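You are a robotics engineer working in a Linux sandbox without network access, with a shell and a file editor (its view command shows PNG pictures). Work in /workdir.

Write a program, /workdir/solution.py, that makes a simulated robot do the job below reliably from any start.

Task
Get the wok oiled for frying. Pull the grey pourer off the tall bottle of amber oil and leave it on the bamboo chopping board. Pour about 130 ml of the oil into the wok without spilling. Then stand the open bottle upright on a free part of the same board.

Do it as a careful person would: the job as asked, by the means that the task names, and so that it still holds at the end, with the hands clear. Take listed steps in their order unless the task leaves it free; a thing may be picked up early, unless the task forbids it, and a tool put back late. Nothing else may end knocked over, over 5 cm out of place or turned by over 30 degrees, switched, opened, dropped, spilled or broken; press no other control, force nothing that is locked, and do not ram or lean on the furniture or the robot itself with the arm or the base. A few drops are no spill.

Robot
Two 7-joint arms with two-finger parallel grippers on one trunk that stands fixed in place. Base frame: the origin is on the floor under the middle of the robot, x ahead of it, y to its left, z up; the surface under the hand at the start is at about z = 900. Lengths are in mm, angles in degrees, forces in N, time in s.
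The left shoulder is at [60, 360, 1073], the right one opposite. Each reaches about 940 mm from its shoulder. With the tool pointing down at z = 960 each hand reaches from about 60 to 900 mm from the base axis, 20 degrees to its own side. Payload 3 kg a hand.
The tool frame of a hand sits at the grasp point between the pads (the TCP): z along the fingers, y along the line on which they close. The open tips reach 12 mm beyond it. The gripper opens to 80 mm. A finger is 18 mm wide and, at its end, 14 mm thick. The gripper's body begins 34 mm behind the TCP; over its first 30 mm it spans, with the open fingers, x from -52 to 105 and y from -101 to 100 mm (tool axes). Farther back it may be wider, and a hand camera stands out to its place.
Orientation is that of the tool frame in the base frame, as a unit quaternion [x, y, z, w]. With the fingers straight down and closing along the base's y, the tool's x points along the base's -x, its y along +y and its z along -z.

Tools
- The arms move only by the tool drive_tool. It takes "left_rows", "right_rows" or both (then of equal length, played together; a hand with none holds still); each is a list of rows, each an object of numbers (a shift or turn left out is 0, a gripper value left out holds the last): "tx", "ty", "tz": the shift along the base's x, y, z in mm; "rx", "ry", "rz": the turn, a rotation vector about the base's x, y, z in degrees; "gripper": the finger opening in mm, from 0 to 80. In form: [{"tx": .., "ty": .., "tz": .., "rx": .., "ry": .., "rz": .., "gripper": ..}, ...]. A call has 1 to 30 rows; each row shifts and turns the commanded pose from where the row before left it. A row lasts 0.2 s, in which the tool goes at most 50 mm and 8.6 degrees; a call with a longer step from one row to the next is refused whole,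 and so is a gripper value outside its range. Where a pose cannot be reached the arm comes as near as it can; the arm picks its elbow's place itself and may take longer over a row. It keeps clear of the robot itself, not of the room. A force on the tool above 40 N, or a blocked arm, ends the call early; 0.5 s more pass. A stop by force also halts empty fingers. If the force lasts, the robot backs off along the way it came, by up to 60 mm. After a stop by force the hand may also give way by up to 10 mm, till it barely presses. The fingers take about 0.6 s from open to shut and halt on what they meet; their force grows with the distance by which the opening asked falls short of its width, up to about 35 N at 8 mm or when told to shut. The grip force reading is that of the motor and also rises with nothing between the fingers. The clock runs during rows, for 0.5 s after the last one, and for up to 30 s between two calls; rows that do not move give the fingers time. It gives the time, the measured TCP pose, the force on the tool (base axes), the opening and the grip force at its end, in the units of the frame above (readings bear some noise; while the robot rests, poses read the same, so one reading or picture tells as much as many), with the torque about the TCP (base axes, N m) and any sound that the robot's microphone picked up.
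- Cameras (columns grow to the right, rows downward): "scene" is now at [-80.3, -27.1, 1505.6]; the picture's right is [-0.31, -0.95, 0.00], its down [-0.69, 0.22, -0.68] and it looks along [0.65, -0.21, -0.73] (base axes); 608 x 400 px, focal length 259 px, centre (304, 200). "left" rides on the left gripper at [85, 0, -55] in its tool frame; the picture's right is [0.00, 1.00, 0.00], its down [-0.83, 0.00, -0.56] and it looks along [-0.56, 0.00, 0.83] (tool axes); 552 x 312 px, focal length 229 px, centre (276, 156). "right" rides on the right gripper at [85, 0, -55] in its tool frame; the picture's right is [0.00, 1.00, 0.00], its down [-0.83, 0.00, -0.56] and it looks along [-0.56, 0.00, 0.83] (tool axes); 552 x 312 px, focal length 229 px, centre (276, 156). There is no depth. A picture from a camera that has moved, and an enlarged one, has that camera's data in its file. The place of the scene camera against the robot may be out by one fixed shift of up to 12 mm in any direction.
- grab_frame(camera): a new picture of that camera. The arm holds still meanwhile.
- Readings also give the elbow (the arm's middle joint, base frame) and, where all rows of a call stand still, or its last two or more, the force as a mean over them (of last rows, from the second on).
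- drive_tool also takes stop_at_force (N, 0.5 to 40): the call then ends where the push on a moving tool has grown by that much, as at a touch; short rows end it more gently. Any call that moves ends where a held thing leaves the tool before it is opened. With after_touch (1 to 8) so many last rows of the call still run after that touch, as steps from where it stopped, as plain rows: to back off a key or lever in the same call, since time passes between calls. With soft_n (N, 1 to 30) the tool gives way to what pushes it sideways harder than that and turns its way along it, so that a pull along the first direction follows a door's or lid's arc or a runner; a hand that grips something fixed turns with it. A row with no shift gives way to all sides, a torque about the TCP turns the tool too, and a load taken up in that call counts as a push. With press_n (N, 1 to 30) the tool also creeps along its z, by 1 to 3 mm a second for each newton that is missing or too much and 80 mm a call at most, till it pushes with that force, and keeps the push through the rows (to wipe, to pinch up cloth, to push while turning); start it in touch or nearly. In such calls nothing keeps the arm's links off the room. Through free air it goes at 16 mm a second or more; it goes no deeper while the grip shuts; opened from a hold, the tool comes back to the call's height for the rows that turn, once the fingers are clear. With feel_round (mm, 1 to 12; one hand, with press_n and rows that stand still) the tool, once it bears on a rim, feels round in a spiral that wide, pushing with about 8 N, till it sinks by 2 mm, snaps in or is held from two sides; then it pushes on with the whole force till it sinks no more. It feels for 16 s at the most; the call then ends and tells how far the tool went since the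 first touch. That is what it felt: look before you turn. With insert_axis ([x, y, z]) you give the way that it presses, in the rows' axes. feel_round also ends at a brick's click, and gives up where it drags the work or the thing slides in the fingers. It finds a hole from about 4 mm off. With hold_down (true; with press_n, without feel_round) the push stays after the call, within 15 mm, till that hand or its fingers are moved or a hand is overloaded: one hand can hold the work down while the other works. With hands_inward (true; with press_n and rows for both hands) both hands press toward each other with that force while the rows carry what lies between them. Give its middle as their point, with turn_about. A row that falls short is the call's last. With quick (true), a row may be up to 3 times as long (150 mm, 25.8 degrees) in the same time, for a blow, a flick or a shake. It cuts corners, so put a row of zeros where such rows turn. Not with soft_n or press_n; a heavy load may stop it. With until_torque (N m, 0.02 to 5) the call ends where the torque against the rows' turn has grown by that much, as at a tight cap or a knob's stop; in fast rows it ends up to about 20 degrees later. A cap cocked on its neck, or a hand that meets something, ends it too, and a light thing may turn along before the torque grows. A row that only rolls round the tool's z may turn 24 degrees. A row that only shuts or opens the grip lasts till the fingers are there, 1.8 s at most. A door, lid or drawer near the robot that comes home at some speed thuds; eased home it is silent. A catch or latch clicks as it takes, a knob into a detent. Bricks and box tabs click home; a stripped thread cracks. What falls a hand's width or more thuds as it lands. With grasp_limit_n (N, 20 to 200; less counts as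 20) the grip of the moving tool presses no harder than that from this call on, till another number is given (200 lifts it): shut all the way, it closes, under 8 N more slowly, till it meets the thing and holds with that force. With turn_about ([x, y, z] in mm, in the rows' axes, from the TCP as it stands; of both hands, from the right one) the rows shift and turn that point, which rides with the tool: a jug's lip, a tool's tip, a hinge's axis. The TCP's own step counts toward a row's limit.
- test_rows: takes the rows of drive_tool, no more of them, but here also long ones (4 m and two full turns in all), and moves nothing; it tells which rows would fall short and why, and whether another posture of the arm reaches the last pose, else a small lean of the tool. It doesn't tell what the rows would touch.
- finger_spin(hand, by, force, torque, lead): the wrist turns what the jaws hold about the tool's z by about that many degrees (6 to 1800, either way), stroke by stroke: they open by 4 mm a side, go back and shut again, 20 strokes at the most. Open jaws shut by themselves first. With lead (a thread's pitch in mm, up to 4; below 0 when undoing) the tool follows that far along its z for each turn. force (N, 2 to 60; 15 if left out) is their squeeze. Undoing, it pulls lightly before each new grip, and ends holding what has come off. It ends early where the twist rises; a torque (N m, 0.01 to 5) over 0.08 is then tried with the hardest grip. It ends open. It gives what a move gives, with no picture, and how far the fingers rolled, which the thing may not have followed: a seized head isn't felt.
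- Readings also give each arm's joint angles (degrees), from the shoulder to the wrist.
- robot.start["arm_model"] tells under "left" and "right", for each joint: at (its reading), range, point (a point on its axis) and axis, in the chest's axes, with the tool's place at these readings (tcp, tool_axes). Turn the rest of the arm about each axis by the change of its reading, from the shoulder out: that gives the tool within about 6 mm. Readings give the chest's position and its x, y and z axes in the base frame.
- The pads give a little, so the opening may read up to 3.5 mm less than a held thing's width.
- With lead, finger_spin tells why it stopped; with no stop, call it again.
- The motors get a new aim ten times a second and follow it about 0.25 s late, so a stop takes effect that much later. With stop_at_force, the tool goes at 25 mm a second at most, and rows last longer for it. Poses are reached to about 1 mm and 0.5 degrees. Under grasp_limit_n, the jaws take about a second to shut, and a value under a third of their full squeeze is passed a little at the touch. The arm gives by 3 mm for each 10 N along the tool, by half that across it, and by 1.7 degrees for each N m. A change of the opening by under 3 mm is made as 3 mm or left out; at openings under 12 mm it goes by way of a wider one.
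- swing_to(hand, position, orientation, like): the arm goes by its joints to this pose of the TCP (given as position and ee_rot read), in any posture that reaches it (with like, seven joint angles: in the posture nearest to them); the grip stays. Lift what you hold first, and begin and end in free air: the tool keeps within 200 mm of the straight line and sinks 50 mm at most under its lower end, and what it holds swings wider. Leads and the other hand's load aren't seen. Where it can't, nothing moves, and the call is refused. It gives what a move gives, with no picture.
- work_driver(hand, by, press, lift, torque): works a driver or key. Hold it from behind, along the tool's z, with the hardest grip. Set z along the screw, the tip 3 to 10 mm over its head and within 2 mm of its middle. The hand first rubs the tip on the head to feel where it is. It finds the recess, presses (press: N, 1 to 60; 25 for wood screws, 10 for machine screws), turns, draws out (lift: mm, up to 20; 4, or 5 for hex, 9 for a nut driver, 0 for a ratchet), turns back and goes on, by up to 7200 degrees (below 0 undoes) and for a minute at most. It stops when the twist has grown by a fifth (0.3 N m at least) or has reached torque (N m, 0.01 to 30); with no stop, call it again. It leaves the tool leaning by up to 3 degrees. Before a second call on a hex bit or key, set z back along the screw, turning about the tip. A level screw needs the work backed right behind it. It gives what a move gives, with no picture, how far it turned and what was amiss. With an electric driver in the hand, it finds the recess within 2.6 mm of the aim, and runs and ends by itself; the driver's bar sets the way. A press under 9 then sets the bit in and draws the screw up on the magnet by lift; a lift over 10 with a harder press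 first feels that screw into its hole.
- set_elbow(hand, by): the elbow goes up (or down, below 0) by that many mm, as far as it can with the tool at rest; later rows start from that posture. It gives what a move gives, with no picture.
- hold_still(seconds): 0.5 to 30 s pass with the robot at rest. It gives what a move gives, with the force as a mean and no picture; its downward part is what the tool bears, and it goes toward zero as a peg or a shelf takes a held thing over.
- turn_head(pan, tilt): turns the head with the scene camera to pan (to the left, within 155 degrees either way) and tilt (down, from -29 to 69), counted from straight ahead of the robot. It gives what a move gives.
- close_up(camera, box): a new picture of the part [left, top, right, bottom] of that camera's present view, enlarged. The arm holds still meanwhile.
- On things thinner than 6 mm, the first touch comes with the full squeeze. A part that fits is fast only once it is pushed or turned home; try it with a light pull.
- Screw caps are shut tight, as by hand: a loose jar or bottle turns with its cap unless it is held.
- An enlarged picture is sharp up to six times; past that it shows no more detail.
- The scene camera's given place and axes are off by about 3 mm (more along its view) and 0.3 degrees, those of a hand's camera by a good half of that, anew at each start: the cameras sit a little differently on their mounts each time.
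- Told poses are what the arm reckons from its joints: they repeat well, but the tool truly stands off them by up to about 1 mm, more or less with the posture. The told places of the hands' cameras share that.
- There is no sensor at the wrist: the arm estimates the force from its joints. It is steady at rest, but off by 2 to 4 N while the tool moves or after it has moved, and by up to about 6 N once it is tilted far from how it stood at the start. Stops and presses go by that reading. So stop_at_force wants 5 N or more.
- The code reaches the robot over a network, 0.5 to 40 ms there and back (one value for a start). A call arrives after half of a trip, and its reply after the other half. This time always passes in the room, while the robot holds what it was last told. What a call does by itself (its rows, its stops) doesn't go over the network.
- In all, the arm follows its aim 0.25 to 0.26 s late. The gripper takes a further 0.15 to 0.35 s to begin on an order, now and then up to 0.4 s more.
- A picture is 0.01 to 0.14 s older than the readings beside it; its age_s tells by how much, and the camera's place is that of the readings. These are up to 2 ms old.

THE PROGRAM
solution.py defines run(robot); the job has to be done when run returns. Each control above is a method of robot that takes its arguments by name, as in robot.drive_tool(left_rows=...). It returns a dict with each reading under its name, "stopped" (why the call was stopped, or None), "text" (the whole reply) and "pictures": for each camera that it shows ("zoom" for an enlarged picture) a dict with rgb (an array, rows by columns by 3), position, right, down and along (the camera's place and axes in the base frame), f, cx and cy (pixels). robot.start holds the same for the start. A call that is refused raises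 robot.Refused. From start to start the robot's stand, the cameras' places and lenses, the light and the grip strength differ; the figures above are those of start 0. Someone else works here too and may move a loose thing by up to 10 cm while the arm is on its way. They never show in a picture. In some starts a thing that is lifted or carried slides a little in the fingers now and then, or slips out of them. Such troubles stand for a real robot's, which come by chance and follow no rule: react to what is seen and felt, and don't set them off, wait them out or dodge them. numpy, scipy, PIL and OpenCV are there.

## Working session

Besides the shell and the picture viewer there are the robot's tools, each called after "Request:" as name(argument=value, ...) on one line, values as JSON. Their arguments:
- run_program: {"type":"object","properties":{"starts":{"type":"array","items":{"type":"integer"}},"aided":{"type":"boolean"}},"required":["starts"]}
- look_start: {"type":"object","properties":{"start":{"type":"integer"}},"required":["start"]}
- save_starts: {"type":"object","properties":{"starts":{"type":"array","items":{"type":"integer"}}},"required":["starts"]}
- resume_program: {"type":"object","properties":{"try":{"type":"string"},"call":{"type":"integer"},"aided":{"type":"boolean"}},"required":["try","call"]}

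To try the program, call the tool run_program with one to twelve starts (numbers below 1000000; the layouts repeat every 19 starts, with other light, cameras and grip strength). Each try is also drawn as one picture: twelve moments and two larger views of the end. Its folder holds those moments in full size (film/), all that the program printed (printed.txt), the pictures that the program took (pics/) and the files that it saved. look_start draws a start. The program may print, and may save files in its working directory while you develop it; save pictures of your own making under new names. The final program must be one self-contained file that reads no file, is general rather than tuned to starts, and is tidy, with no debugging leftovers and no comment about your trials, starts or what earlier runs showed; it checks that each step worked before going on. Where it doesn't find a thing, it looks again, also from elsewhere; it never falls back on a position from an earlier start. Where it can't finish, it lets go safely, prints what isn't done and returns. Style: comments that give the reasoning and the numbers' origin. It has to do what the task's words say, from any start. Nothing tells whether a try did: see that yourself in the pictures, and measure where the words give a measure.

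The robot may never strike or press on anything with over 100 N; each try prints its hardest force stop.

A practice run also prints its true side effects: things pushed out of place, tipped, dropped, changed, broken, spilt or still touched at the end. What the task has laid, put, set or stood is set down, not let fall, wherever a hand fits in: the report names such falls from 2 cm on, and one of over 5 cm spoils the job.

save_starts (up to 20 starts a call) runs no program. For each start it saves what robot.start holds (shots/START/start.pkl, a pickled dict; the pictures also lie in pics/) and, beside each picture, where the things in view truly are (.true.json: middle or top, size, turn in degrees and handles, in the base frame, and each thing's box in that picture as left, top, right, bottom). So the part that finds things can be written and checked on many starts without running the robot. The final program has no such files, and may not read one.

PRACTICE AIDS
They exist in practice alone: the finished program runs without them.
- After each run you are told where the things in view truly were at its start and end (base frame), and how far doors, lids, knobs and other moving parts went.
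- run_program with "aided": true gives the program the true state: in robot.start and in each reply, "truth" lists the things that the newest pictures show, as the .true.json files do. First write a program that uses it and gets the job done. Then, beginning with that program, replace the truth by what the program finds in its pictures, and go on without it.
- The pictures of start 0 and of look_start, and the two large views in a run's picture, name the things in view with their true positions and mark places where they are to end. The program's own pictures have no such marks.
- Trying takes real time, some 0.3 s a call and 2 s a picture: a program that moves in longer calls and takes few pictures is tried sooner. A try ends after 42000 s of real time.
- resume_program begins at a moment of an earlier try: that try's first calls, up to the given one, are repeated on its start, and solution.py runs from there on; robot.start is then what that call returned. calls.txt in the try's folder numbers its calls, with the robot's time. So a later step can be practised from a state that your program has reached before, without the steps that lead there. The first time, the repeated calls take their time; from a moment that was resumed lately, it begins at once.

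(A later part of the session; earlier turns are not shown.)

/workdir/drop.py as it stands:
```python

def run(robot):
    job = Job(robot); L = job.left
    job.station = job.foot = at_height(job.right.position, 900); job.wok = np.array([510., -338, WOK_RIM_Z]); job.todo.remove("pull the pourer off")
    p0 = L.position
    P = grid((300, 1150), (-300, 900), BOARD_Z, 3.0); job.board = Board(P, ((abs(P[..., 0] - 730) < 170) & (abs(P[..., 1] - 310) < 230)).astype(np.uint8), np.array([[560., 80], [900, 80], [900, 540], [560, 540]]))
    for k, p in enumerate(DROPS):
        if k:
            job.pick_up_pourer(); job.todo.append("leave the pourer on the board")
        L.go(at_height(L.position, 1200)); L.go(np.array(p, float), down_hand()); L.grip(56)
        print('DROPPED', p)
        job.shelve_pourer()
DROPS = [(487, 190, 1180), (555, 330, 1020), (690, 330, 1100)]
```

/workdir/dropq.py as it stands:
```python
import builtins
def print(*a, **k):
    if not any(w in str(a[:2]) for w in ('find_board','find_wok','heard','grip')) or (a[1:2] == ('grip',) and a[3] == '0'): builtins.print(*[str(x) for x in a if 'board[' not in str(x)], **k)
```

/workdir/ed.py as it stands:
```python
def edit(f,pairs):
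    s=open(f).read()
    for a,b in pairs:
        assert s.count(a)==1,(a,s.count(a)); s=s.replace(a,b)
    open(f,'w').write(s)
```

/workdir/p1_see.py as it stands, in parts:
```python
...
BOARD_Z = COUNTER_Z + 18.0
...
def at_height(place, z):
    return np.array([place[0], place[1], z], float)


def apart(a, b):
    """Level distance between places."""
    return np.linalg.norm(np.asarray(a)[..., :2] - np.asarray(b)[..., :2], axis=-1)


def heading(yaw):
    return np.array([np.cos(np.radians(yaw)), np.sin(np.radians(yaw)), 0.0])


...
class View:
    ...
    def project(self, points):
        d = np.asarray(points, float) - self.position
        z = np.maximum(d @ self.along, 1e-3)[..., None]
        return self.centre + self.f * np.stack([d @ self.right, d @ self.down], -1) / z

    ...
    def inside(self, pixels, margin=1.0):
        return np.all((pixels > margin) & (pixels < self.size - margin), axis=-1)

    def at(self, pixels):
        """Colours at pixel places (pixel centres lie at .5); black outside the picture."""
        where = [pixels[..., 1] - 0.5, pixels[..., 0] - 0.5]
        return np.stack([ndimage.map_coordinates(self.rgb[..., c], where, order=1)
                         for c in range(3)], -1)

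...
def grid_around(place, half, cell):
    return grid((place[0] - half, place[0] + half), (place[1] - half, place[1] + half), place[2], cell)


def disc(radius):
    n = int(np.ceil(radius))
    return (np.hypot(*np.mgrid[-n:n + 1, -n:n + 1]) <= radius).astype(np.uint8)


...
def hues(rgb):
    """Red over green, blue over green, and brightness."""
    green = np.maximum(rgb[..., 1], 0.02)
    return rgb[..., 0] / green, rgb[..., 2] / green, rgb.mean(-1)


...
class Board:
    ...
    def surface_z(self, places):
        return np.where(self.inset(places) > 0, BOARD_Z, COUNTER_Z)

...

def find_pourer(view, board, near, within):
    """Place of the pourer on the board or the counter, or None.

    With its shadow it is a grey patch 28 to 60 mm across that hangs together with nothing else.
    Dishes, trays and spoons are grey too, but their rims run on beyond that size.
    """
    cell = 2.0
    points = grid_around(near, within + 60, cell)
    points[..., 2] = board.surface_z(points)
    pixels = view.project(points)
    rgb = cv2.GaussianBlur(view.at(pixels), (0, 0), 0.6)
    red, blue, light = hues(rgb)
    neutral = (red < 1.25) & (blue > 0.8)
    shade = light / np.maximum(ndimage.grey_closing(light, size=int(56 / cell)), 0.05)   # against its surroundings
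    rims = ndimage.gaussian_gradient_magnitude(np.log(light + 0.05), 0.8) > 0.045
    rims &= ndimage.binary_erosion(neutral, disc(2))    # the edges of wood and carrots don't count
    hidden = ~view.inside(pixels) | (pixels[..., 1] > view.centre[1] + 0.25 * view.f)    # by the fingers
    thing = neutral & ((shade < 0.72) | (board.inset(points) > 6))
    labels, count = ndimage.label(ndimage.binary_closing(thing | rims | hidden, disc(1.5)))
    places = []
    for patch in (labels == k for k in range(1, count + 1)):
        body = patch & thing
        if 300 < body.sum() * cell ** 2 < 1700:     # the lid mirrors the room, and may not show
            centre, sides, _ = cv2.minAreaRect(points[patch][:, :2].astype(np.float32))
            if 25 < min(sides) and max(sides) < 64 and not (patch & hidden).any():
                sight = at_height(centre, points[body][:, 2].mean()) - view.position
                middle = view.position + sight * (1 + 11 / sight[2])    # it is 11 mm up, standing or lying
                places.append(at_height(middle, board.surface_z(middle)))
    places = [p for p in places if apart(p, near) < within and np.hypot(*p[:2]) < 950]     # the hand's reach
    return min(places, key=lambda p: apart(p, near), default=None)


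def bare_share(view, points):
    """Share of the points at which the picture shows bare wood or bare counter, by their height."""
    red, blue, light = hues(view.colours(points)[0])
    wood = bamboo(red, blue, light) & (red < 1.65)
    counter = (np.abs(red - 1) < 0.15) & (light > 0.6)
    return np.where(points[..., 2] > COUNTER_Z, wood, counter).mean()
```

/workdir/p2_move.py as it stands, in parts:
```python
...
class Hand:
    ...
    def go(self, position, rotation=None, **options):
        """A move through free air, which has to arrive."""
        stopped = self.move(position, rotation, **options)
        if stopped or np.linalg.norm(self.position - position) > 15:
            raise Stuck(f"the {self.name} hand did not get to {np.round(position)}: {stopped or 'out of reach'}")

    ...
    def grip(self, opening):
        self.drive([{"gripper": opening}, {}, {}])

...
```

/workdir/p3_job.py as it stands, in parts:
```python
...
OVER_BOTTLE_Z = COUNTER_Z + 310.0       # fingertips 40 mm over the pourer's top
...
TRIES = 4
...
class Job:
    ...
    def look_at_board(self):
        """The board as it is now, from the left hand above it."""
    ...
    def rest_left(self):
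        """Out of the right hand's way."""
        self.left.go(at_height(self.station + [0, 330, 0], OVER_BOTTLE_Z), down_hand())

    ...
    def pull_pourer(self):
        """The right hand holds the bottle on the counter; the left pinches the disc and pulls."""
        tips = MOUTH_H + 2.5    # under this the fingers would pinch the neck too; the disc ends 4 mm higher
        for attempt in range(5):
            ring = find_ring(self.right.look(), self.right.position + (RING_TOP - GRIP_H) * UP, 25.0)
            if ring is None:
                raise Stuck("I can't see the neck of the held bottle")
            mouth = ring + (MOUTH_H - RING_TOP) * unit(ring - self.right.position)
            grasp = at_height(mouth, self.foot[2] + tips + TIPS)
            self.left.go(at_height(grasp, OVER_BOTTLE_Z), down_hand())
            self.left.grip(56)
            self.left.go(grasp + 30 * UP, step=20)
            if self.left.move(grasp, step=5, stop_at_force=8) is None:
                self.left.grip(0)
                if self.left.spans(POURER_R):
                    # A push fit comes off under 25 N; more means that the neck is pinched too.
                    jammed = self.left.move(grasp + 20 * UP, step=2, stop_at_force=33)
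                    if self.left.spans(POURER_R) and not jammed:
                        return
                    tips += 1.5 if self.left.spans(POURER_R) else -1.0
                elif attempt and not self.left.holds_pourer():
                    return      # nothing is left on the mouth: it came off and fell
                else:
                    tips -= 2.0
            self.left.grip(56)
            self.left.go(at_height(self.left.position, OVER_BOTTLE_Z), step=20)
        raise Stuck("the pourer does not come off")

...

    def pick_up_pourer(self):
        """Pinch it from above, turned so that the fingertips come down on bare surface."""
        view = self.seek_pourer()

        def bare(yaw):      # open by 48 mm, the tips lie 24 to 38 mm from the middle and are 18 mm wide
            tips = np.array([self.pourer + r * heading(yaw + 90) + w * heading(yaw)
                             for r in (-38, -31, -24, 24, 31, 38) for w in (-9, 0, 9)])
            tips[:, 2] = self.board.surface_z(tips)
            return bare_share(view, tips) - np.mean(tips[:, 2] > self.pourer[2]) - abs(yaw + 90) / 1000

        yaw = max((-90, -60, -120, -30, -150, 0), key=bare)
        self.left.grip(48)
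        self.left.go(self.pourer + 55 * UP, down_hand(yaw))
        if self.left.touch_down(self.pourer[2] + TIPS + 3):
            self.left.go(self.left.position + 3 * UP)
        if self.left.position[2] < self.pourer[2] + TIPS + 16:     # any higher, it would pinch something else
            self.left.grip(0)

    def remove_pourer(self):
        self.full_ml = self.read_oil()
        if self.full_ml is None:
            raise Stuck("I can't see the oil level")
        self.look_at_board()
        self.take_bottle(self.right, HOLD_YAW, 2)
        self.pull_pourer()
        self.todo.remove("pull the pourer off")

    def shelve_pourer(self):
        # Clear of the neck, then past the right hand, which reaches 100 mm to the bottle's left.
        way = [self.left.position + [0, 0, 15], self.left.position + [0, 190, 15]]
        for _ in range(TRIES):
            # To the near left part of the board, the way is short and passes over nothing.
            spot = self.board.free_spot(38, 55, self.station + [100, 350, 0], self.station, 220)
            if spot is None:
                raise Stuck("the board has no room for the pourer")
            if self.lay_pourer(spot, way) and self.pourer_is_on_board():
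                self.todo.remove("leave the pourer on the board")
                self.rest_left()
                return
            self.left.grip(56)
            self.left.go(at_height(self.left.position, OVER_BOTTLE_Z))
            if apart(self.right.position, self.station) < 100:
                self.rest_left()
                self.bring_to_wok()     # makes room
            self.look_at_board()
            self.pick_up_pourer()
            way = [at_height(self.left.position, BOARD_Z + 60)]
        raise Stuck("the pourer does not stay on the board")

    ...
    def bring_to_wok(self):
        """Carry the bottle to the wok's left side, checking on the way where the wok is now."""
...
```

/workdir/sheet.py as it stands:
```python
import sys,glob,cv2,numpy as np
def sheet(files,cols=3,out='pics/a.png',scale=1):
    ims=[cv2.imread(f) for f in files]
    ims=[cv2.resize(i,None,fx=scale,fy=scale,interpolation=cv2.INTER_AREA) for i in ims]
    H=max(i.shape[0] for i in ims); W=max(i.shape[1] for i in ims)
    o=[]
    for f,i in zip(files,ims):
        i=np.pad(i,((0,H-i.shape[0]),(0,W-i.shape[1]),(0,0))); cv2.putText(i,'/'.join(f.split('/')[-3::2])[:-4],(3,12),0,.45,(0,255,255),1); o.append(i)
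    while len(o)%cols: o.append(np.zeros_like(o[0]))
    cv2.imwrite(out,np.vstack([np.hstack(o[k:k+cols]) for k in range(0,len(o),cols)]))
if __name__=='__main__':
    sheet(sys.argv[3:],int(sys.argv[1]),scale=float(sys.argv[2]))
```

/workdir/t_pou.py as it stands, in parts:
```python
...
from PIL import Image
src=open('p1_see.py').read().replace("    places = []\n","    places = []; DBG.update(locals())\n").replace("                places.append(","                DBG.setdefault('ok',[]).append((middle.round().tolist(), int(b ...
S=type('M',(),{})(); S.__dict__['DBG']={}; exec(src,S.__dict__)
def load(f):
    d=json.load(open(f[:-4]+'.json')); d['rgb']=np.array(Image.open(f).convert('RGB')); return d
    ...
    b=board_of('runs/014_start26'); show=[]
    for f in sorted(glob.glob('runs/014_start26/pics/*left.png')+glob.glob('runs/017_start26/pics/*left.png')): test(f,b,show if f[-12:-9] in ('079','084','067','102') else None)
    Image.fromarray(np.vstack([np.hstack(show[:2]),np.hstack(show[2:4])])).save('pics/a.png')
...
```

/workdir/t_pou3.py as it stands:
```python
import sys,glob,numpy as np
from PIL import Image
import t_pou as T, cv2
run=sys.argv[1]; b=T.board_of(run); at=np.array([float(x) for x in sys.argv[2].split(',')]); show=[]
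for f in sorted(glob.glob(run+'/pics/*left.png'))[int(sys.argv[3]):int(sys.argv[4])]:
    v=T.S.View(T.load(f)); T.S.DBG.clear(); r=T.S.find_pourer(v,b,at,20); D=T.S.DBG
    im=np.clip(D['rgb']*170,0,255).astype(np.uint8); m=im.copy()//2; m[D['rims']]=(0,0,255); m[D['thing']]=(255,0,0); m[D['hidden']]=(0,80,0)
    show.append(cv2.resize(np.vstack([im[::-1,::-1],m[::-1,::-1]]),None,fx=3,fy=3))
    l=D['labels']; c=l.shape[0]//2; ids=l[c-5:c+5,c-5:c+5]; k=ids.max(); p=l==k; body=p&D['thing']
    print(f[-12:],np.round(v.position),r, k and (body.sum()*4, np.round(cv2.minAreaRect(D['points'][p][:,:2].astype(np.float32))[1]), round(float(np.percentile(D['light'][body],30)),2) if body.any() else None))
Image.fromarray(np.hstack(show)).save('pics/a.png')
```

Request:
resume_program(try="013_start26", call=47, aided=true)

```text
start 26: the program ran to its end; ended at 101 s after 30 calls; force stops 0; side effects: oil bottle is still touched; picture: runs/020_start26/film.png
truly, at the start (base frame, mm): oil bottle middle [790.0, 0.0, 1013.0], turned -90.0 degrees; wok middle [440.0, -371.0, 1016.0], turned -148.0 degrees; bamboo chopping board middle [730.0, 310.0, 909.0], turned -90.0 degrees; pourer lid middle [790.0, -5.0, 1156.0], turned to -0.0 degrees (shut 0.0, open 75.0); bottle cap middle [830.0, -85.0, 1053.0], turned -100.0 degrees; oil pourer middle [790.0, 0.0, 1140.0], turned -90.0 degrees; dial middle [610.0, -65.0, 948.0], turned to 0.0 degrees (shut 0.0, open 355.0); wooden spatula middle [725.0, -155.0, 906.0], turned 1.0 degrees; carrot stick middle [681.0, 284.0, 932.0], turned 26.0 degrees; carrot stick middle [662.0, 287.0, 924.0], turned -5.0 degrees; carrot stick middle [677.0, 292.0, 931.0], turned 22.0 degrees; carrot stick middle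 [674.0, 274.0, 925.0], turned -4.0 degrees; carrot stick middle [667.0, 306.0, 924.0], turned -15.0 degrees; carrot stick middle [672.0, 298.0, 925.0], turned -11.0 degrees; carrot stick middle [673.0, 292.0, 926.0], turned -10.0 degrees; carrot stick middle [674.0, 321.0, 931.0], turned -12.0 degrees
truly, at the end (base frame, mm): oil bottle middle [568.0, -216.0, 1168.0], turned -127.0 degrees; wok middle [440.0, -371.0, 1016.0], turned -148.0 degrees; bamboo chopping board middle [730.0, 310.0, 909.0], turned -90.0 degrees; oil pourer middle [539.0, 226.0, 911.0], turned 13.0 degrees; pourer lid middle [541.0, 242.0, 906.0], turned to -0.0 degrees (shut 0.0, open 75.0); carrot stick middle [658.0, 273.0, 929.0], turned 20.0 degrees; carrot stick middle [647.0, 305.0, 920.0], turned -12.0 degrees; carrot stick middle [662.0, 287.0, 924.0], turned -5.0 degrees; carrot stick middle [670.0, 263.0, 920.0], turned 2.0 degrees; carrot stick middle [674.0, 274.0, 925.0], turned -4.0 degrees; carrot stick middle [674.0, 280.0, 925.0], turned -6.0 degrees; carrot stick middle [672.0, 269.0, 920.0], turned -2.0 degrees; carrot stick middle [670.0, 278.0, 920.0], turned -3.0 degrees; carrot stick middle [666.0, 292.0, 920.0], turned -7.0 degrees; carrot stick middle [681.0, 284.0, 932.0], turned 26.0 degrees; carrot stick middle [670.0, 285.0, 920.0], turned -6.0 degrees
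truly, parts that move: pourer lid turns from 0 (shut) to 75 (open) degrees: -0 at the start, -0 to -0 on the way, -0 at the end; dial turns from 0 (shut) to 355 (open) degrees: 0 at the start, 0 to 0 on the way, 0 at the end
   69.2 heard: thud
DROPPED (487, 190, 1180)
69 lay_pourer  [615. 459. 918.] [..] -> False 
85 find_pourer  [486.7 190.1 918. ] 250 -> None T[539.0, 226.0, 911.0] 108 13.0
87 find_pourer  [486.7 190.1 918. ] 250 -> None T[539.0, 226.0, 911.0] 108 13.0
91 find_pourer  [486.7 190.1 918. ] 250 -> None T[539.0, 226.0, 911.0] 108 13.0
94 find_pourer  [486.7 190.1 918. ] 250 -> None T[539.0, 226.0, 911.0] 108 13.0
97 find_pourer  [486.7 190.1 918. ] 250 -> [541.2 231.1 900. ] T[539.0, 226.0, 911.0] 108 13.0
100 find_pourer  [541.2 231.1 900. ] 60 -> None T[539.0, 226.0, 911.0] 108 13.0
Traceback (most recent call last):
  File "solution.py", line 1119, in run
    try: _run(Proxy())
         ~~~~^^^^^^^^^
  File "solution.py", line 1058, in run
    job.shelve_pourer()
    ~~~~~~~~~~~~~~~~~^^
  File "solution.py", line 942, in shelve_pourer
    self.pick_up_pourer()
    ~~~~~~~~~~~~~~~~~~~^^
  File "solution.py", line 899, in pick_up_pourer
    view = self.seek_pourer()
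  File "solution.py", line 895, in seek_pourer
    raise Stuck("I can't find the fallen pourer")
<run_path>.Stuck: I can't find the fallen pourer
end 100.5
```

```bash
cd /workdir && python3 t_pou3.py runs/020_start26 539,226,900 1 8; cp pics/a.png pics/b.png; python3 sheet.py 2 1.2 $(ls runs/020_start26/pics/*left.png | sed -n '2p;$p'); python3 -c "
from PIL import Image
a=Image.open('pics/b.png'); b=Image.open('pics/a.png'); c=Image.new('RGB',(max(a.width,b.width),a.height+b.height)); c.paste(a,(0,0)); c.paste(b,(0,a.height)); c.save('pics/a.png')"
```

```text
076_left.png [ 486.  335. 1266.] None (np.int64(700), array([150.,  38.]), 0.49)
080_left.png [ 488.  496. 1264.] None (np.int64(888), array([ 40., 110.]), 0.42)
083_left.png [ 577.  216. 1266.] None (np.int64(16), array([ 98., 154.]), 0.08)
087_left.png [ 427.  216. 1265.] None (np.int64(0), array([108., 154.]), None)
090_left.png [ 606.  396. 1266.] [541.61634214 231.06168211 900.        ] (np.int64(812), array([39., 50.]), 0.44)
095_left.png [ 542.  317. 1085.] None (np.int64(1156), array([ 47., 150.]), 0.43)
```

View /workdir/pics/a.png

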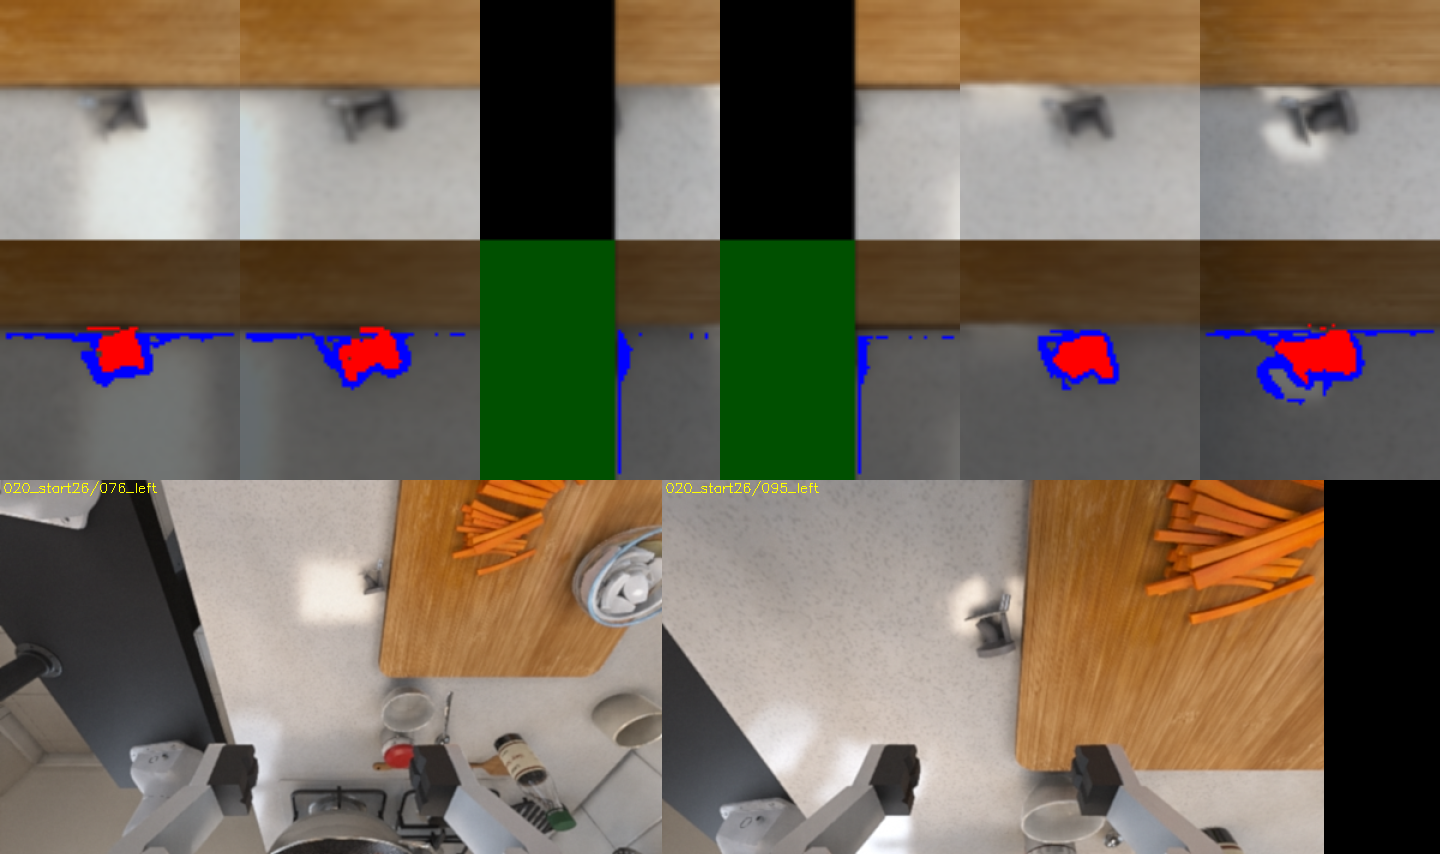

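```bash
cd /workdir && python3 - <<'E'
s=open('p1_see.py').read()
a=s.index('def find_pourer'); b=s.index('def bare_share')
s=s[:a]+'''def find_pourer(view, board, near, within):
    """Place of the pourer on the board or the counter, or None.

    With its shadow it is a grey patch 28 to 60 mm across that hangs together with nothing
    else. Dishes, trays and spoons are grey too, but their rims run on for 80 mm or more.
    """
    cell = 2.0
    points = grid_around(near, within + 60, cell)
    points[..., 2] = board.surface_z(points)
    pixels, inset = view.project(points), board.inset(points)
    red, blue, light = hues(cv2.GaussianBlur(view.at(pixels), (0, 0), 0.6))
    neutral = (red < 1.25) & (blue > 0.8)
    shade = light / np.maximum(ndimage.grey_closing(light, size=int(56 / cell)), 0.05)  # against its surroundings
    grey = ndimage.binary_opening(neutral & ((shade < 0.72) | (inset > 6)), disc(1))
    # The edges of carrots and of the board don't count as rims.
    rims = ndimage.gaussian_gradient_magnitude(np.log(light + 0.05), 0.8) > 0.045
    rims &= ndimage.binary_erosion(neutral, disc(2)) & (np.abs(inset) > 12)
    hidden = ~view.inside(pixels) | (pixels[..., 1] > view.centre[1] + 0.25 * view.f)   # by the fingers
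    labels, count = ndimage.label(ndimage.binary_closing(grey | rims | hidden, disc(1.5)))
    places = []
    for patch in (labels == k for k in range(1, count + 1)):
        body = patch & grey
        if 250 < body.sum() * cell ** 2 < 1700 and not (patch & hidden).any():  # the mirroring lid may not show
            (centre, sides, _), (_, whole, _) = (
                cv2.minAreaRect(points[part][:, :2].astype(np.float32)) for part in (body, patch))
            if 18 < min(sides) and max(sides) < 60 and max(whole) < 72:
                sight = at_height(centre, points[body][:, 2].mean()) - view.position
                middle = view.position + sight * (1 + 9 / sight[2])     # about 9 mm up, standing or lying
                places.append(at_height(middle, board.surface_z(middle)))
    places = [p for p in places if apart(p, near) < within and np.hypot(*p[:2]) < 950]      # the hand's reach
    return min(places, key=lambda p: apart(p, near), default=None)


'''+s[b:]
open('p1_see.py','w').write(s)
t=open('t_pou.py').read().replace("D['thing']","D['grey']").replace("np.round(sides).tolist(), round(float(np.percentile(light[body], 30)),2)","np.round(sides).tolist(), round(max(whole))")
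t=t.replace("glob.glob('runs/017_start26/pics/*left.png')","glob.glob('runs/01[789]_start26/pics/*left.png')+glob.glob('runs/02*_start26/pics/*left.png')")
open('t_pou.py','w').write(t)
t=open('t_pou3.py').read().replace("D['thing']","D['grey']"); open('t_pou3.py','w').write(t)
E
python3 t_pou.py | grep -v None | cut -c1-150 | sed 's/\.0//g'; cat p1_see.py p2_move.py p3_job.py drop.py dev.py dropq.py > solution.py
```

```text
014_start26/pics/062_left.png [ 625.  557. 1264.] [([717, 496, 927], 896, [42, 29], 42), ([954, 298, 909], 608, [48, 22], 54)] 0.1
014_start26/pics/067_left.png [ 625.  616. 1264.] [([712, 498, 927], 980, [40, 32], 40), ([961, 297, 909], 504, [35, 18], 35)] 0Traceback (most recent call last):
  File "/workdir/t_pou.py", line 22, in <module>
    for f in sorted(glob.glob('runs/014_start26/pics/*left.png')+glob.glob('runs/01[789]_start26/pics/*left.png')+glob.glob('runs/02*_start26/pics/*left.png')): test(f,b,show if f[-12:-9] in ('079','084','067','102') else None)
                                                                                                                                                                 ~~~~^^^^^^^^^^^^^^^^^^^^^^^^^^^^^^^^^^^^^^^^^^^^^^^^^^^^^^^^^^^^^^
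  File "/workdir/t_pou.py", line 18, in test
    D=S.DBG; im=np.clip(D['rgb']*170,0,255).astype(np.uint8); m=im.copy()//2; m[D['rims']]=(0,0,255); m[D['grey']]=(255,0,0); m[D['hidden']]=(0,80,0)
                        ~^^^^^^^
KeyError: 'rgb'
```

Request:
resume_program(try="013_start26", call=47, aided=true)

```text
start 26: the program ran to its end; ended at 147 s after 67 calls; force stops 0; side effects: oil bottle is still touched; picture: runs/021_start26/film.png
truly, at the start (base frame, mm): oil bottle middle [790.0, 0.0, 1013.0], turned -90.0 degrees; wok middle [440.0, -371.0, 1016.0], turned -148.0 degrees; bamboo chopping board middle [730.0, 310.0, 909.0], turned -90.0 degrees; pourer lid middle [790.0, -5.0, 1156.0], turned to -0.0 degrees (shut 0.0, open 75.0); bottle cap middle [830.0, -85.0, 1053.0], turned -100.0 degrees; oil pourer middle [790.0, 0.0, 1140.0], turned -90.0 degrees; dial middle [610.0, -65.0, 948.0], turned to 0.0 degrees (shut 0.0, open 355.0); wooden spatula middle [725.0, -155.0, 906.0], turned 1.0 degrees; carrot stick middle [681.0, 284.0, 932.0], turned 26.0 degrees; carrot stick middle [662.0, 287.0, 924.0], turned -5.0 degrees; carrot stick middle [677.0, 292.0, 931.0], turned 22.0 degrees; carrot stick middle [674.0, 274.0, 925.0], turned -4.0 degrees; carrot stick middle [667.0, 306.0, 924.0], turned -15.0 degrees; carrot stick middle [672.0, 298.0, 925.0], turned -11.0 degrees; carrot stick middle [673.0, 292.0, 926.0], turned -10.0 degrees; carrot stick middle [674.0, 321.0, 931.0], turned -12.0 degrees
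truly, at the end (base frame, mm): oil bottle middle [568.0, -216.0, 1168.0], turned -128.0 degrees; wok middle [440.0, -371.0, 1016.0], turned -148.0 degrees; bamboo chopping board middle [730.0, 310.0, 909.0], turned -90.0 degrees; oil pourer middle [522.0, 259.0, 911.0], turned 21.0 degrees; pourer lid middle [533.0, 246.0, 906.0], turned to -0.0 degrees (shut 0.0, open 75.0); carrot stick middle [647.0, 305.0, 920.0], turned -12.0 degrees; carrot stick middle [658.0, 273.0, 929.0], turned 20.0 degrees; carrot stick middle [662.0, 287.0, 924.0], turned -5.0 degrees; carrot stick middle [666.0, 297.0, 920.0], turned -8.0 degrees; carrot stick middle [666.0, 292.0, 920.0], turned -7.0 degrees; carrot stick middle [670.0, 263.0, 920.0], turned 2.0 degrees; carrot stick middle [667.0, 306.0, 924.0], turned -15.0 degrees; carrot stick middle [670.0, 278.0, 920.0], turned -3.0 degrees; carrot stick middle [672.0, 269.0, 920.0], turned -2.0 degrees; carrot stick middle [674.0, 280.0, 925.0], turned -6.0 degrees; carrot stick middle [674.0, 274.0, 925.0], turned -4.0 degrees
truly, parts that move: pourer lid turns from 0 (shut) to 75 (open) degrees: -0 at the start, -0 to -0 on the way, -0 at the end; dial turns from 0 (shut) to 355 (open) degrees: 0 at the start, 0 to 0 on the way, 0 at the end
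   69.3 heard: thud
DROPPED (487, 190, 1180)
69 lay_pourer  [615. 456. 918.] [..] -> False 
84 find_pourer  [486.9 189.8 918. ] 250 -> [523.3 260.6 900. ] T[522.0, 259.0, 911.0] 108 21.0
87 find_pourer  [523.3 260.6 900. ] 60 -> [523.  260.4 900. ] T[522.0, 259.0, 911.0] 108 21.0
92 touch_down left 915.0 -> True [523.  260.5 930.6] 48.4
93 lay_pourer  [726. 489. 918.] [..] -> False 
101 find_pourer  [522.1 260.6 918. ] 250 -> [524.3 259.6 900. ] T[522.0, 259.0, 911.0] 108 21.0
104 find_pourer  [524.3 259.6 900. ] 60 -> [523.  262.1 900. ] T[522.0, 259.0, 911.0] 108 21.0
110 touch_down left 915.0 -> True [523.6 262.1 930.6] 48.4
110 lay_pourer  [726. 489. 918.] [..] -> False 
120 find_pourer  [523.7 262.3 918. ] 250 -> [524.4 258.4 900. ] T[522.0, 259.0, 911.0] 108 21.0
123 find_pourer  [524.4 258.4 900. ] 60 -> [523.  261.1 900. ] T[522.0, 259.0, 911.0] 108 21.0
128 touch_down left 915.0 -> True [523.7 260.7 930.8] 48.5
129 lay_pourer  [726. 489. 918.] [..] -> False 
137 find_pourer  [522.6 260.5 918. ] 250 -> [524.2 260.1 900. ] T[522.0, 259.0, 911.0] 108 21.0
141 find_pourer  [524.2 260.1 900. ] 60 -> [523.4 262.1 900. ] T[522.0, 259.0, 911.0] 108 21.0
146 touch_down left 915.0 -> True [523.3 261.9 930.8] 48.4
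Traceback (most recent call last):
  File "solution.py", line 1120, in run
    try: _run(Proxy())
         ~~~~^^^^^^^^^
  File "solution.py", line 1059, in run
    job.shelve_pourer()
    ~~~~~~~~~~~~~~~~~^^
  File "solution.py", line 945, in shelve_pourer
    raise Stuck("the pourer does not stay on the board")
<run_path>.Stuck: the pourer does not stay on the board
end 147.2
```

```bash
cd /workdir && python3 - <<'E'
from ed import edit
edit('p3_job.py',[("def pick_up_pourer(self):","def pick_up_pourer(self, attempt):"),
('''        def bare(yaw):      # open by 48 mm, the tips lie 24 to 38 mm from the middle and are 18 mm wide
            tips = np.array([self.pourer + r * heading(yaw + 90) + w * heading(yaw)
                             for r in (-38, -31, -24, 24, 31, 38) for w in (-9, 0, 9)])
            tips[:, 2] = self.board.surface_z(tips)
            return bare_share(view, tips) - np.mean(tips[:, 2] > self.pourer[2]) - abs(yaw + 90) / 1000

        yaw = max((-90, -60, -120, -30, -150, 0), key=bare)
''','''        def clutter(yaw):   # open by 48 mm, the tips lie 24 to 38 mm from the middle; 8 mm are added all round
            tips = np.array([self.pourer + r * heading(yaw + 90) + w * heading(yaw)
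                             for r in (-46, -36, -26, 26, 36, 46) for w in (-17, 0, 17)])
            tips[:, 2] = self.board.surface_z(tips)
            return 3 * np.mean(tips[:, 2] > self.pourer[2]) - bare_share(view, tips) + abs(yaw + 90) / 1000

        yaw = sorted((-90, -60, -120, -30, -150, 0), key=clutter)[attempt]
'''),
('''        way = [self.left.position + [0, 0, 15], self.left.position + [0, 190, 15]]
        for _ in range(TRIES):
''','''        way = [self.left.position + [0, 0, 15], self.left.position + [0, 190, 15]]
        for attempt in range(TRIES):
            if attempt:
                self.recover_pourer(attempt - 1)
                way = [at_height(self.left.position, BOARD_Z + 60)]
'''),
('''            self.left.grip(56)
            self.left.go(at_height(self.left.position, OVER_BOTTLE_Z))
            if apart(self.right.position, self.station) < 100:
                self.rest_left()
                self.bring_to_wok()     # makes room
            self.look_at_board()
            self.pick_up_pourer()
            way = [at_height(self.left.position, BOARD_Z + 60)]
''',''),
('''    def remove_pourer(self):''','''    def recover_pourer(self, attempt):
        """It fell, or it does not lie well. The right hand takes the bottle on to the wok to make room."""
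        self.left.grip(56)
        self.left.go(at_height(self.left.position, OVER_BOTTLE_Z))
        self.look_at_board()
        if apart(self.right.position, self.station) < 100:
            self.bring_to_wok()
        self.pick_up_pourer(attempt)

    def remove_pourer(self):''')])
edit('drop.py',[("job.pick_up_pourer();","job.pick_up_pourer(0);")])
t=open('t_pou.py').read().replace('"    places = []\\n","    places = []; DBG.update(locals())\\n"','"    places = []\\n","    places = []; DBG.update(locals()); DBG[\'rgb\']=view.at(pixels)\\n"'); open('t_pou.py','w').write(t)
E
python3 t_pou.py | grep -v None | cut -c1-150 | sed 's/\.0//g;s/_start/_/;s/pics.//;s/_left.png//'; cat p1_see.py p2_move.py p3_job.py drop.py dev.py dropq.py > solution.py
```

```text
014_26/062 [ 625.  557. 1264.] [([717, 496, 927], 896, [42, 29], 42), ([954, 298, 909], 608, [48, 22], 54)] 0
014_26/067 [ 625.  616. 1264.] [([712, 498, 927], 980, [40, 32], 40), ([961, 297, 909], 504, [35, 18], 35)] 0
014_26/069 [ 575.  710. 1233.] [([715, 498, 927], 1076, [40, 33], 40)] 0
017_26/063 [ 630.  566. 1266.] [([957, 299, 909], 848, [58, 24], 57)] 0
017_26/079 [ 487.  336. 1265.] [([427, 44, 909], 1088, [38, 35], 48)] 0
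017_26/084 [ 608.  149. 1087.] [([425, 47, 909], 1416, [49, 33], 58)] 0
017_26/163 [ 632.  566. 1265.] [([957, 301, 909], 1100, [58, 27], 57)] 0.1
018_26/076 [ 633.  597. 1265.] [([965, 306, 909], 644, [26, 32], 33)] 0.1
018_26/079 [ 487.  336. 1266.] [([487, 199, 909], 292, [26, 21], 53)] 0
018_26/083 [ 488.  496. 1265.] [([487, 199, 909], 564, [26, 26], 34)] 0
018_26/086 [ 578.  216. 1266.] [([824, -78, 909], 1284, [51, 33], 59)] 0
018_26/090 [ 427.  217. 1264.] [([701, -74, 909], 648, [40, 26], 57)] 0
018_26/093 [ 607.  397. 1266.] [([490, 197, 909], 540, [27, 27], 58), ([622, 51, 909], 1168, [38, 50], 69)] 0
020_26/073 [ 630.  566. 1266.] [([541, 225, 909], 1080, [33, 44], 64)] 0
020_26/076 [ 486.  335. 1266.] [([544, 228, 909], 652, [27, 28], 52)] 0
020_26/080 [ 488.  496. 1264.] [([540, 226, 909], 828, [28, 38], 59)] 0
020_26/083 [ 577.  216. 1266.] [([824, -76, 909], 1280, [51, 33], 59)] 0
020_26/087 [ 427.  216. 1265.] [([700, -72, 909], 688, [26, 49], 62)] 0
020_26/090 [ 606.  396. 1266.] [([541, 227, 909], 788, [38, 26], 50), ([619, 49, 909], 1100, [42, 40], 63)] 0
020_26/095 [ 542.  317. 1085.] [([540, 231, 909], 1160, [32, 51], 71)] 0
021_26/073 [ 631.  565. 1266.] [([523, 258, 909], 1188, [35, 41], 51)] 0
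021_26/076 [ 487.  334. 1266.] [([523, 261, 909], 888, [29, 35], 56)] 0
021_26/081 [ 523.  346. 1086.] [([523, 261, 909], 1228, [34, 49], 62)] 0
021_26/091 [ 633.  564. 1266.] [([521, 258, 909], 1200, [35, 40], 49)] 0
021_26/094 [ 523.  406. 1266.] [([524, 260, 909], 980, [33, 39], 47)] 0
021_26/099 [ 525.  345. 1086.] [([523, 261, 909], 1224, [34, 46], 62)] 0
021_26/109 [ 633.  565. 1266.] [([521, 258, 909], 1200, [35, 40], 52)] 0
021_26/112 [ 524.  408. 1264.] [([524, 257, 909], 992, [31, 42], 49), ([615, 51, 909], 1096, [32, 38], 58)] 0
021_26/117 [ 525.  344. 1085.] [([523, 261, 909], 1188, [33, 46], 62)] 0
021_26/126 [ 633.  565. 1265.] [([521, 257, 909], 1196, [35, 40], 52)] 0
021_26/129 [ 522.  405. 1265.] [([523, 257, 909], 992, [31, 41], 48)] 0
021_26/134 [ 526.  346. 1085.] [([524, 261, 909], 1228, [34, 48], 64)] 0
012_10/131 [ 686.  615. 1266.] [([814, 523, 927], 952, [40, 30], 40)] 0
012_11/130 [ 631.  564. 1266.] [([750, 479, 927], 944, [40, 30], 40)] 0
012_12/148 [ 629.  654. 1265.] [([753, 530, 927], 924, [28, 41], 41), ([955, 352, 909], 1244, [59, 29], 63)] 0.
012_13/131 [ 679.  663. 1266.] [([787, 628, 909], 300, [33, 19], 42), ([809, 534, 927], 1040, [30, 47], 47), ([
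012_9/132 [ 633.  619. 1265.] [([753, 529, 927], 988, [40, 30], 40)] 0
013_23/145 [ 681.  517. 1265.] [([802, 427, 927], 1044, [39, 34], 39)] 0
```

Request:
resume_program(try="013_start26", call=47, aided=true)

```text
start 26: the program ran to its end; ended at 105 s after 37 calls; force stops 0; side effects: oil bottle is still touched; picture: runs/022_start26/film.png
truly, at the start (base frame, mm): oil bottle middle [790.0, 0.0, 1013.0], turned -90.0 degrees; wok middle [440.0, -371.0, 1016.0], turned -148.0 degrees; bamboo chopping board middle [730.0, 310.0, 909.0], turned -90.0 degrees; pourer lid middle [790.0, -5.0, 1156.0], turned to -0.0 degrees (shut 0.0, open 75.0); bottle cap middle [830.0, -85.0, 1053.0], turned -100.0 degrees; oil pourer middle [790.0, 0.0, 1140.0], turned -90.0 degrees; dial middle [610.0, -65.0, 948.0], turned to 0.0 degrees (shut 0.0, open 355.0); wooden spatula middle [725.0, -155.0, 906.0], turned 1.0 degrees; carrot stick middle [681.0, 284.0, 932.0], turned 26.0 degrees; carrot stick middle [662.0, 287.0, 924.0], turned -5.0 degrees; carrot stick middle [677.0, 292.0, 931.0], turned 22.0 degrees; carrot stick middle [674.0, 274.0, 925.0], turned -4.0 degrees; carrot stick middle [667.0, 306.0, 924.0], turned -15.0 degrees; carrot stick middle [672.0, 298.0, 925.0], turned -11.0 degrees; carrot stick middle [673.0, 292.0, 926.0], turned -10.0 degrees; carrot stick middle [674.0, 321.0, 931.0], turned -12.0 degrees
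truly, at the end (base frame, mm): oil bottle middle [567.0, -216.0, 1168.0], turned -128.0 degrees; wok middle [440.0, -371.0, 1016.0], turned -148.0 degrees; bamboo chopping board middle [730.0, 310.0, 909.0], turned -90.0 degrees; pourer lid middle [486.0, 187.0, 929.0], turned to 0.0 degrees (shut 0.0, open 75.0); oil pourer middle [486.0, 193.0, 913.0], turned -90.0 degrees; carrot stick middle [658.0, 273.0, 929.0], turned 20.0 degrees; carrot stick middle [670.0, 263.0, 920.0], turned 2.0 degrees; carrot stick middle [672.0, 269.0, 920.0], turned -2.0 degrees; dip dish middle [610.0, 25.0, 920.0], turned -90.0 degrees; carrot stick middle [696.0, 253.0, 920.0], turned 23.0 degrees; carrot stick middle [674.0, 321.0, 931.0], turned -12.0 degrees; carrot stick middle [678.0, 328.0, 931.0], turned -13.0 degrees; carrot stick middle [684.0, 337.0, 931.0], turned -19.0 degrees; dial middle [610.0, -65.0, 948.0], turned to 0.0 degrees (shut 0.0, open 355.0); carrot stick middle [690.0, 345.0, 930.0], turned -29.0 degrees; kitchen timer middle [610.0, -65.0, 917.0], turned -90.0 degrees
truly, parts that move: pourer lid turns from 0 (shut) to 75 (open) degrees: -0 at the start, -0 to -0 on the way, 0 at the end; dial turns from 0 (shut) to 355 (open) degrees: 0 at the start, 0 to 0 on the way, 0 at the end
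   69.2 heard: thud
DROPPED (487, 190, 1180)
69 lay_pourer  [615. 456. 918.] [..] -> False 
82 find_pourer  [487.1 190.  918. ] 250 -> [489.7 189.2 900. ] T[486.0, 193.0, 913.0] 0 -90.0
86 find_pourer  [489.7 189.2 900. ] 60 -> None T[486.0, 193.0, 913.0] 0 -90.0
89 find_pourer  [487.1 190.  918. ] 250 -> [486.1 201.4 900. ] T[486.0, 193.0, 913.0] 0 -90.0
93 find_pourer  [486.1 201.4 900. ] 60 -> None T[486.0, 193.0, 913.0] 0 -90.0
96 find_pourer  [487.1 190.  918. ] 250 -> None T[486.0, 193.0, 913.0] 0 -90.0
98 find_pourer  [487.1 190.  918. ] 250 -> None T[486.0, 193.0, 913.0] 0 -90.0
101 find_pourer  [487.1 190.  918. ] 250 -> [489.1 188.2 900. ] T[486.0, 193.0, 913.0] 0 -90.0
105 find_pourer  [489.1 188.2 900. ] 60 -> None T[486.0, 193.0, 913.0] 0 -90.0
Traceback (most recent call last):
  File "solution.py", line 1124, in run
    try: _run(Proxy())
         ~~~~^^^^^^^^^
  File "solution.py", line 1063, in run
    job.shelve_pourer()
    ~~~~~~~~~~~~~~~~~^^
  File "solution.py", line 939, in shelve_pourer
    self.recover_pourer(attempt - 1)
    ~~~~~~~~~~~~~~~~~~~^^^^^^^^^^^^^
  File "solution.py", line 923, in recover_pourer
    self.pick_up_pourer(attempt)
    ~~~~~~~~~~~~~~~~~~~^^^^^^^^^
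  File "solution.py", line 900, in pick_up_pourer
    view = self.seek_pourer()
  File "solution.py", line 896, in seek_pourer
    raise Stuck("I can't find the fallen pourer")
<run_path>.Stuck: I can't find the fallen pourer
end 104.8
```

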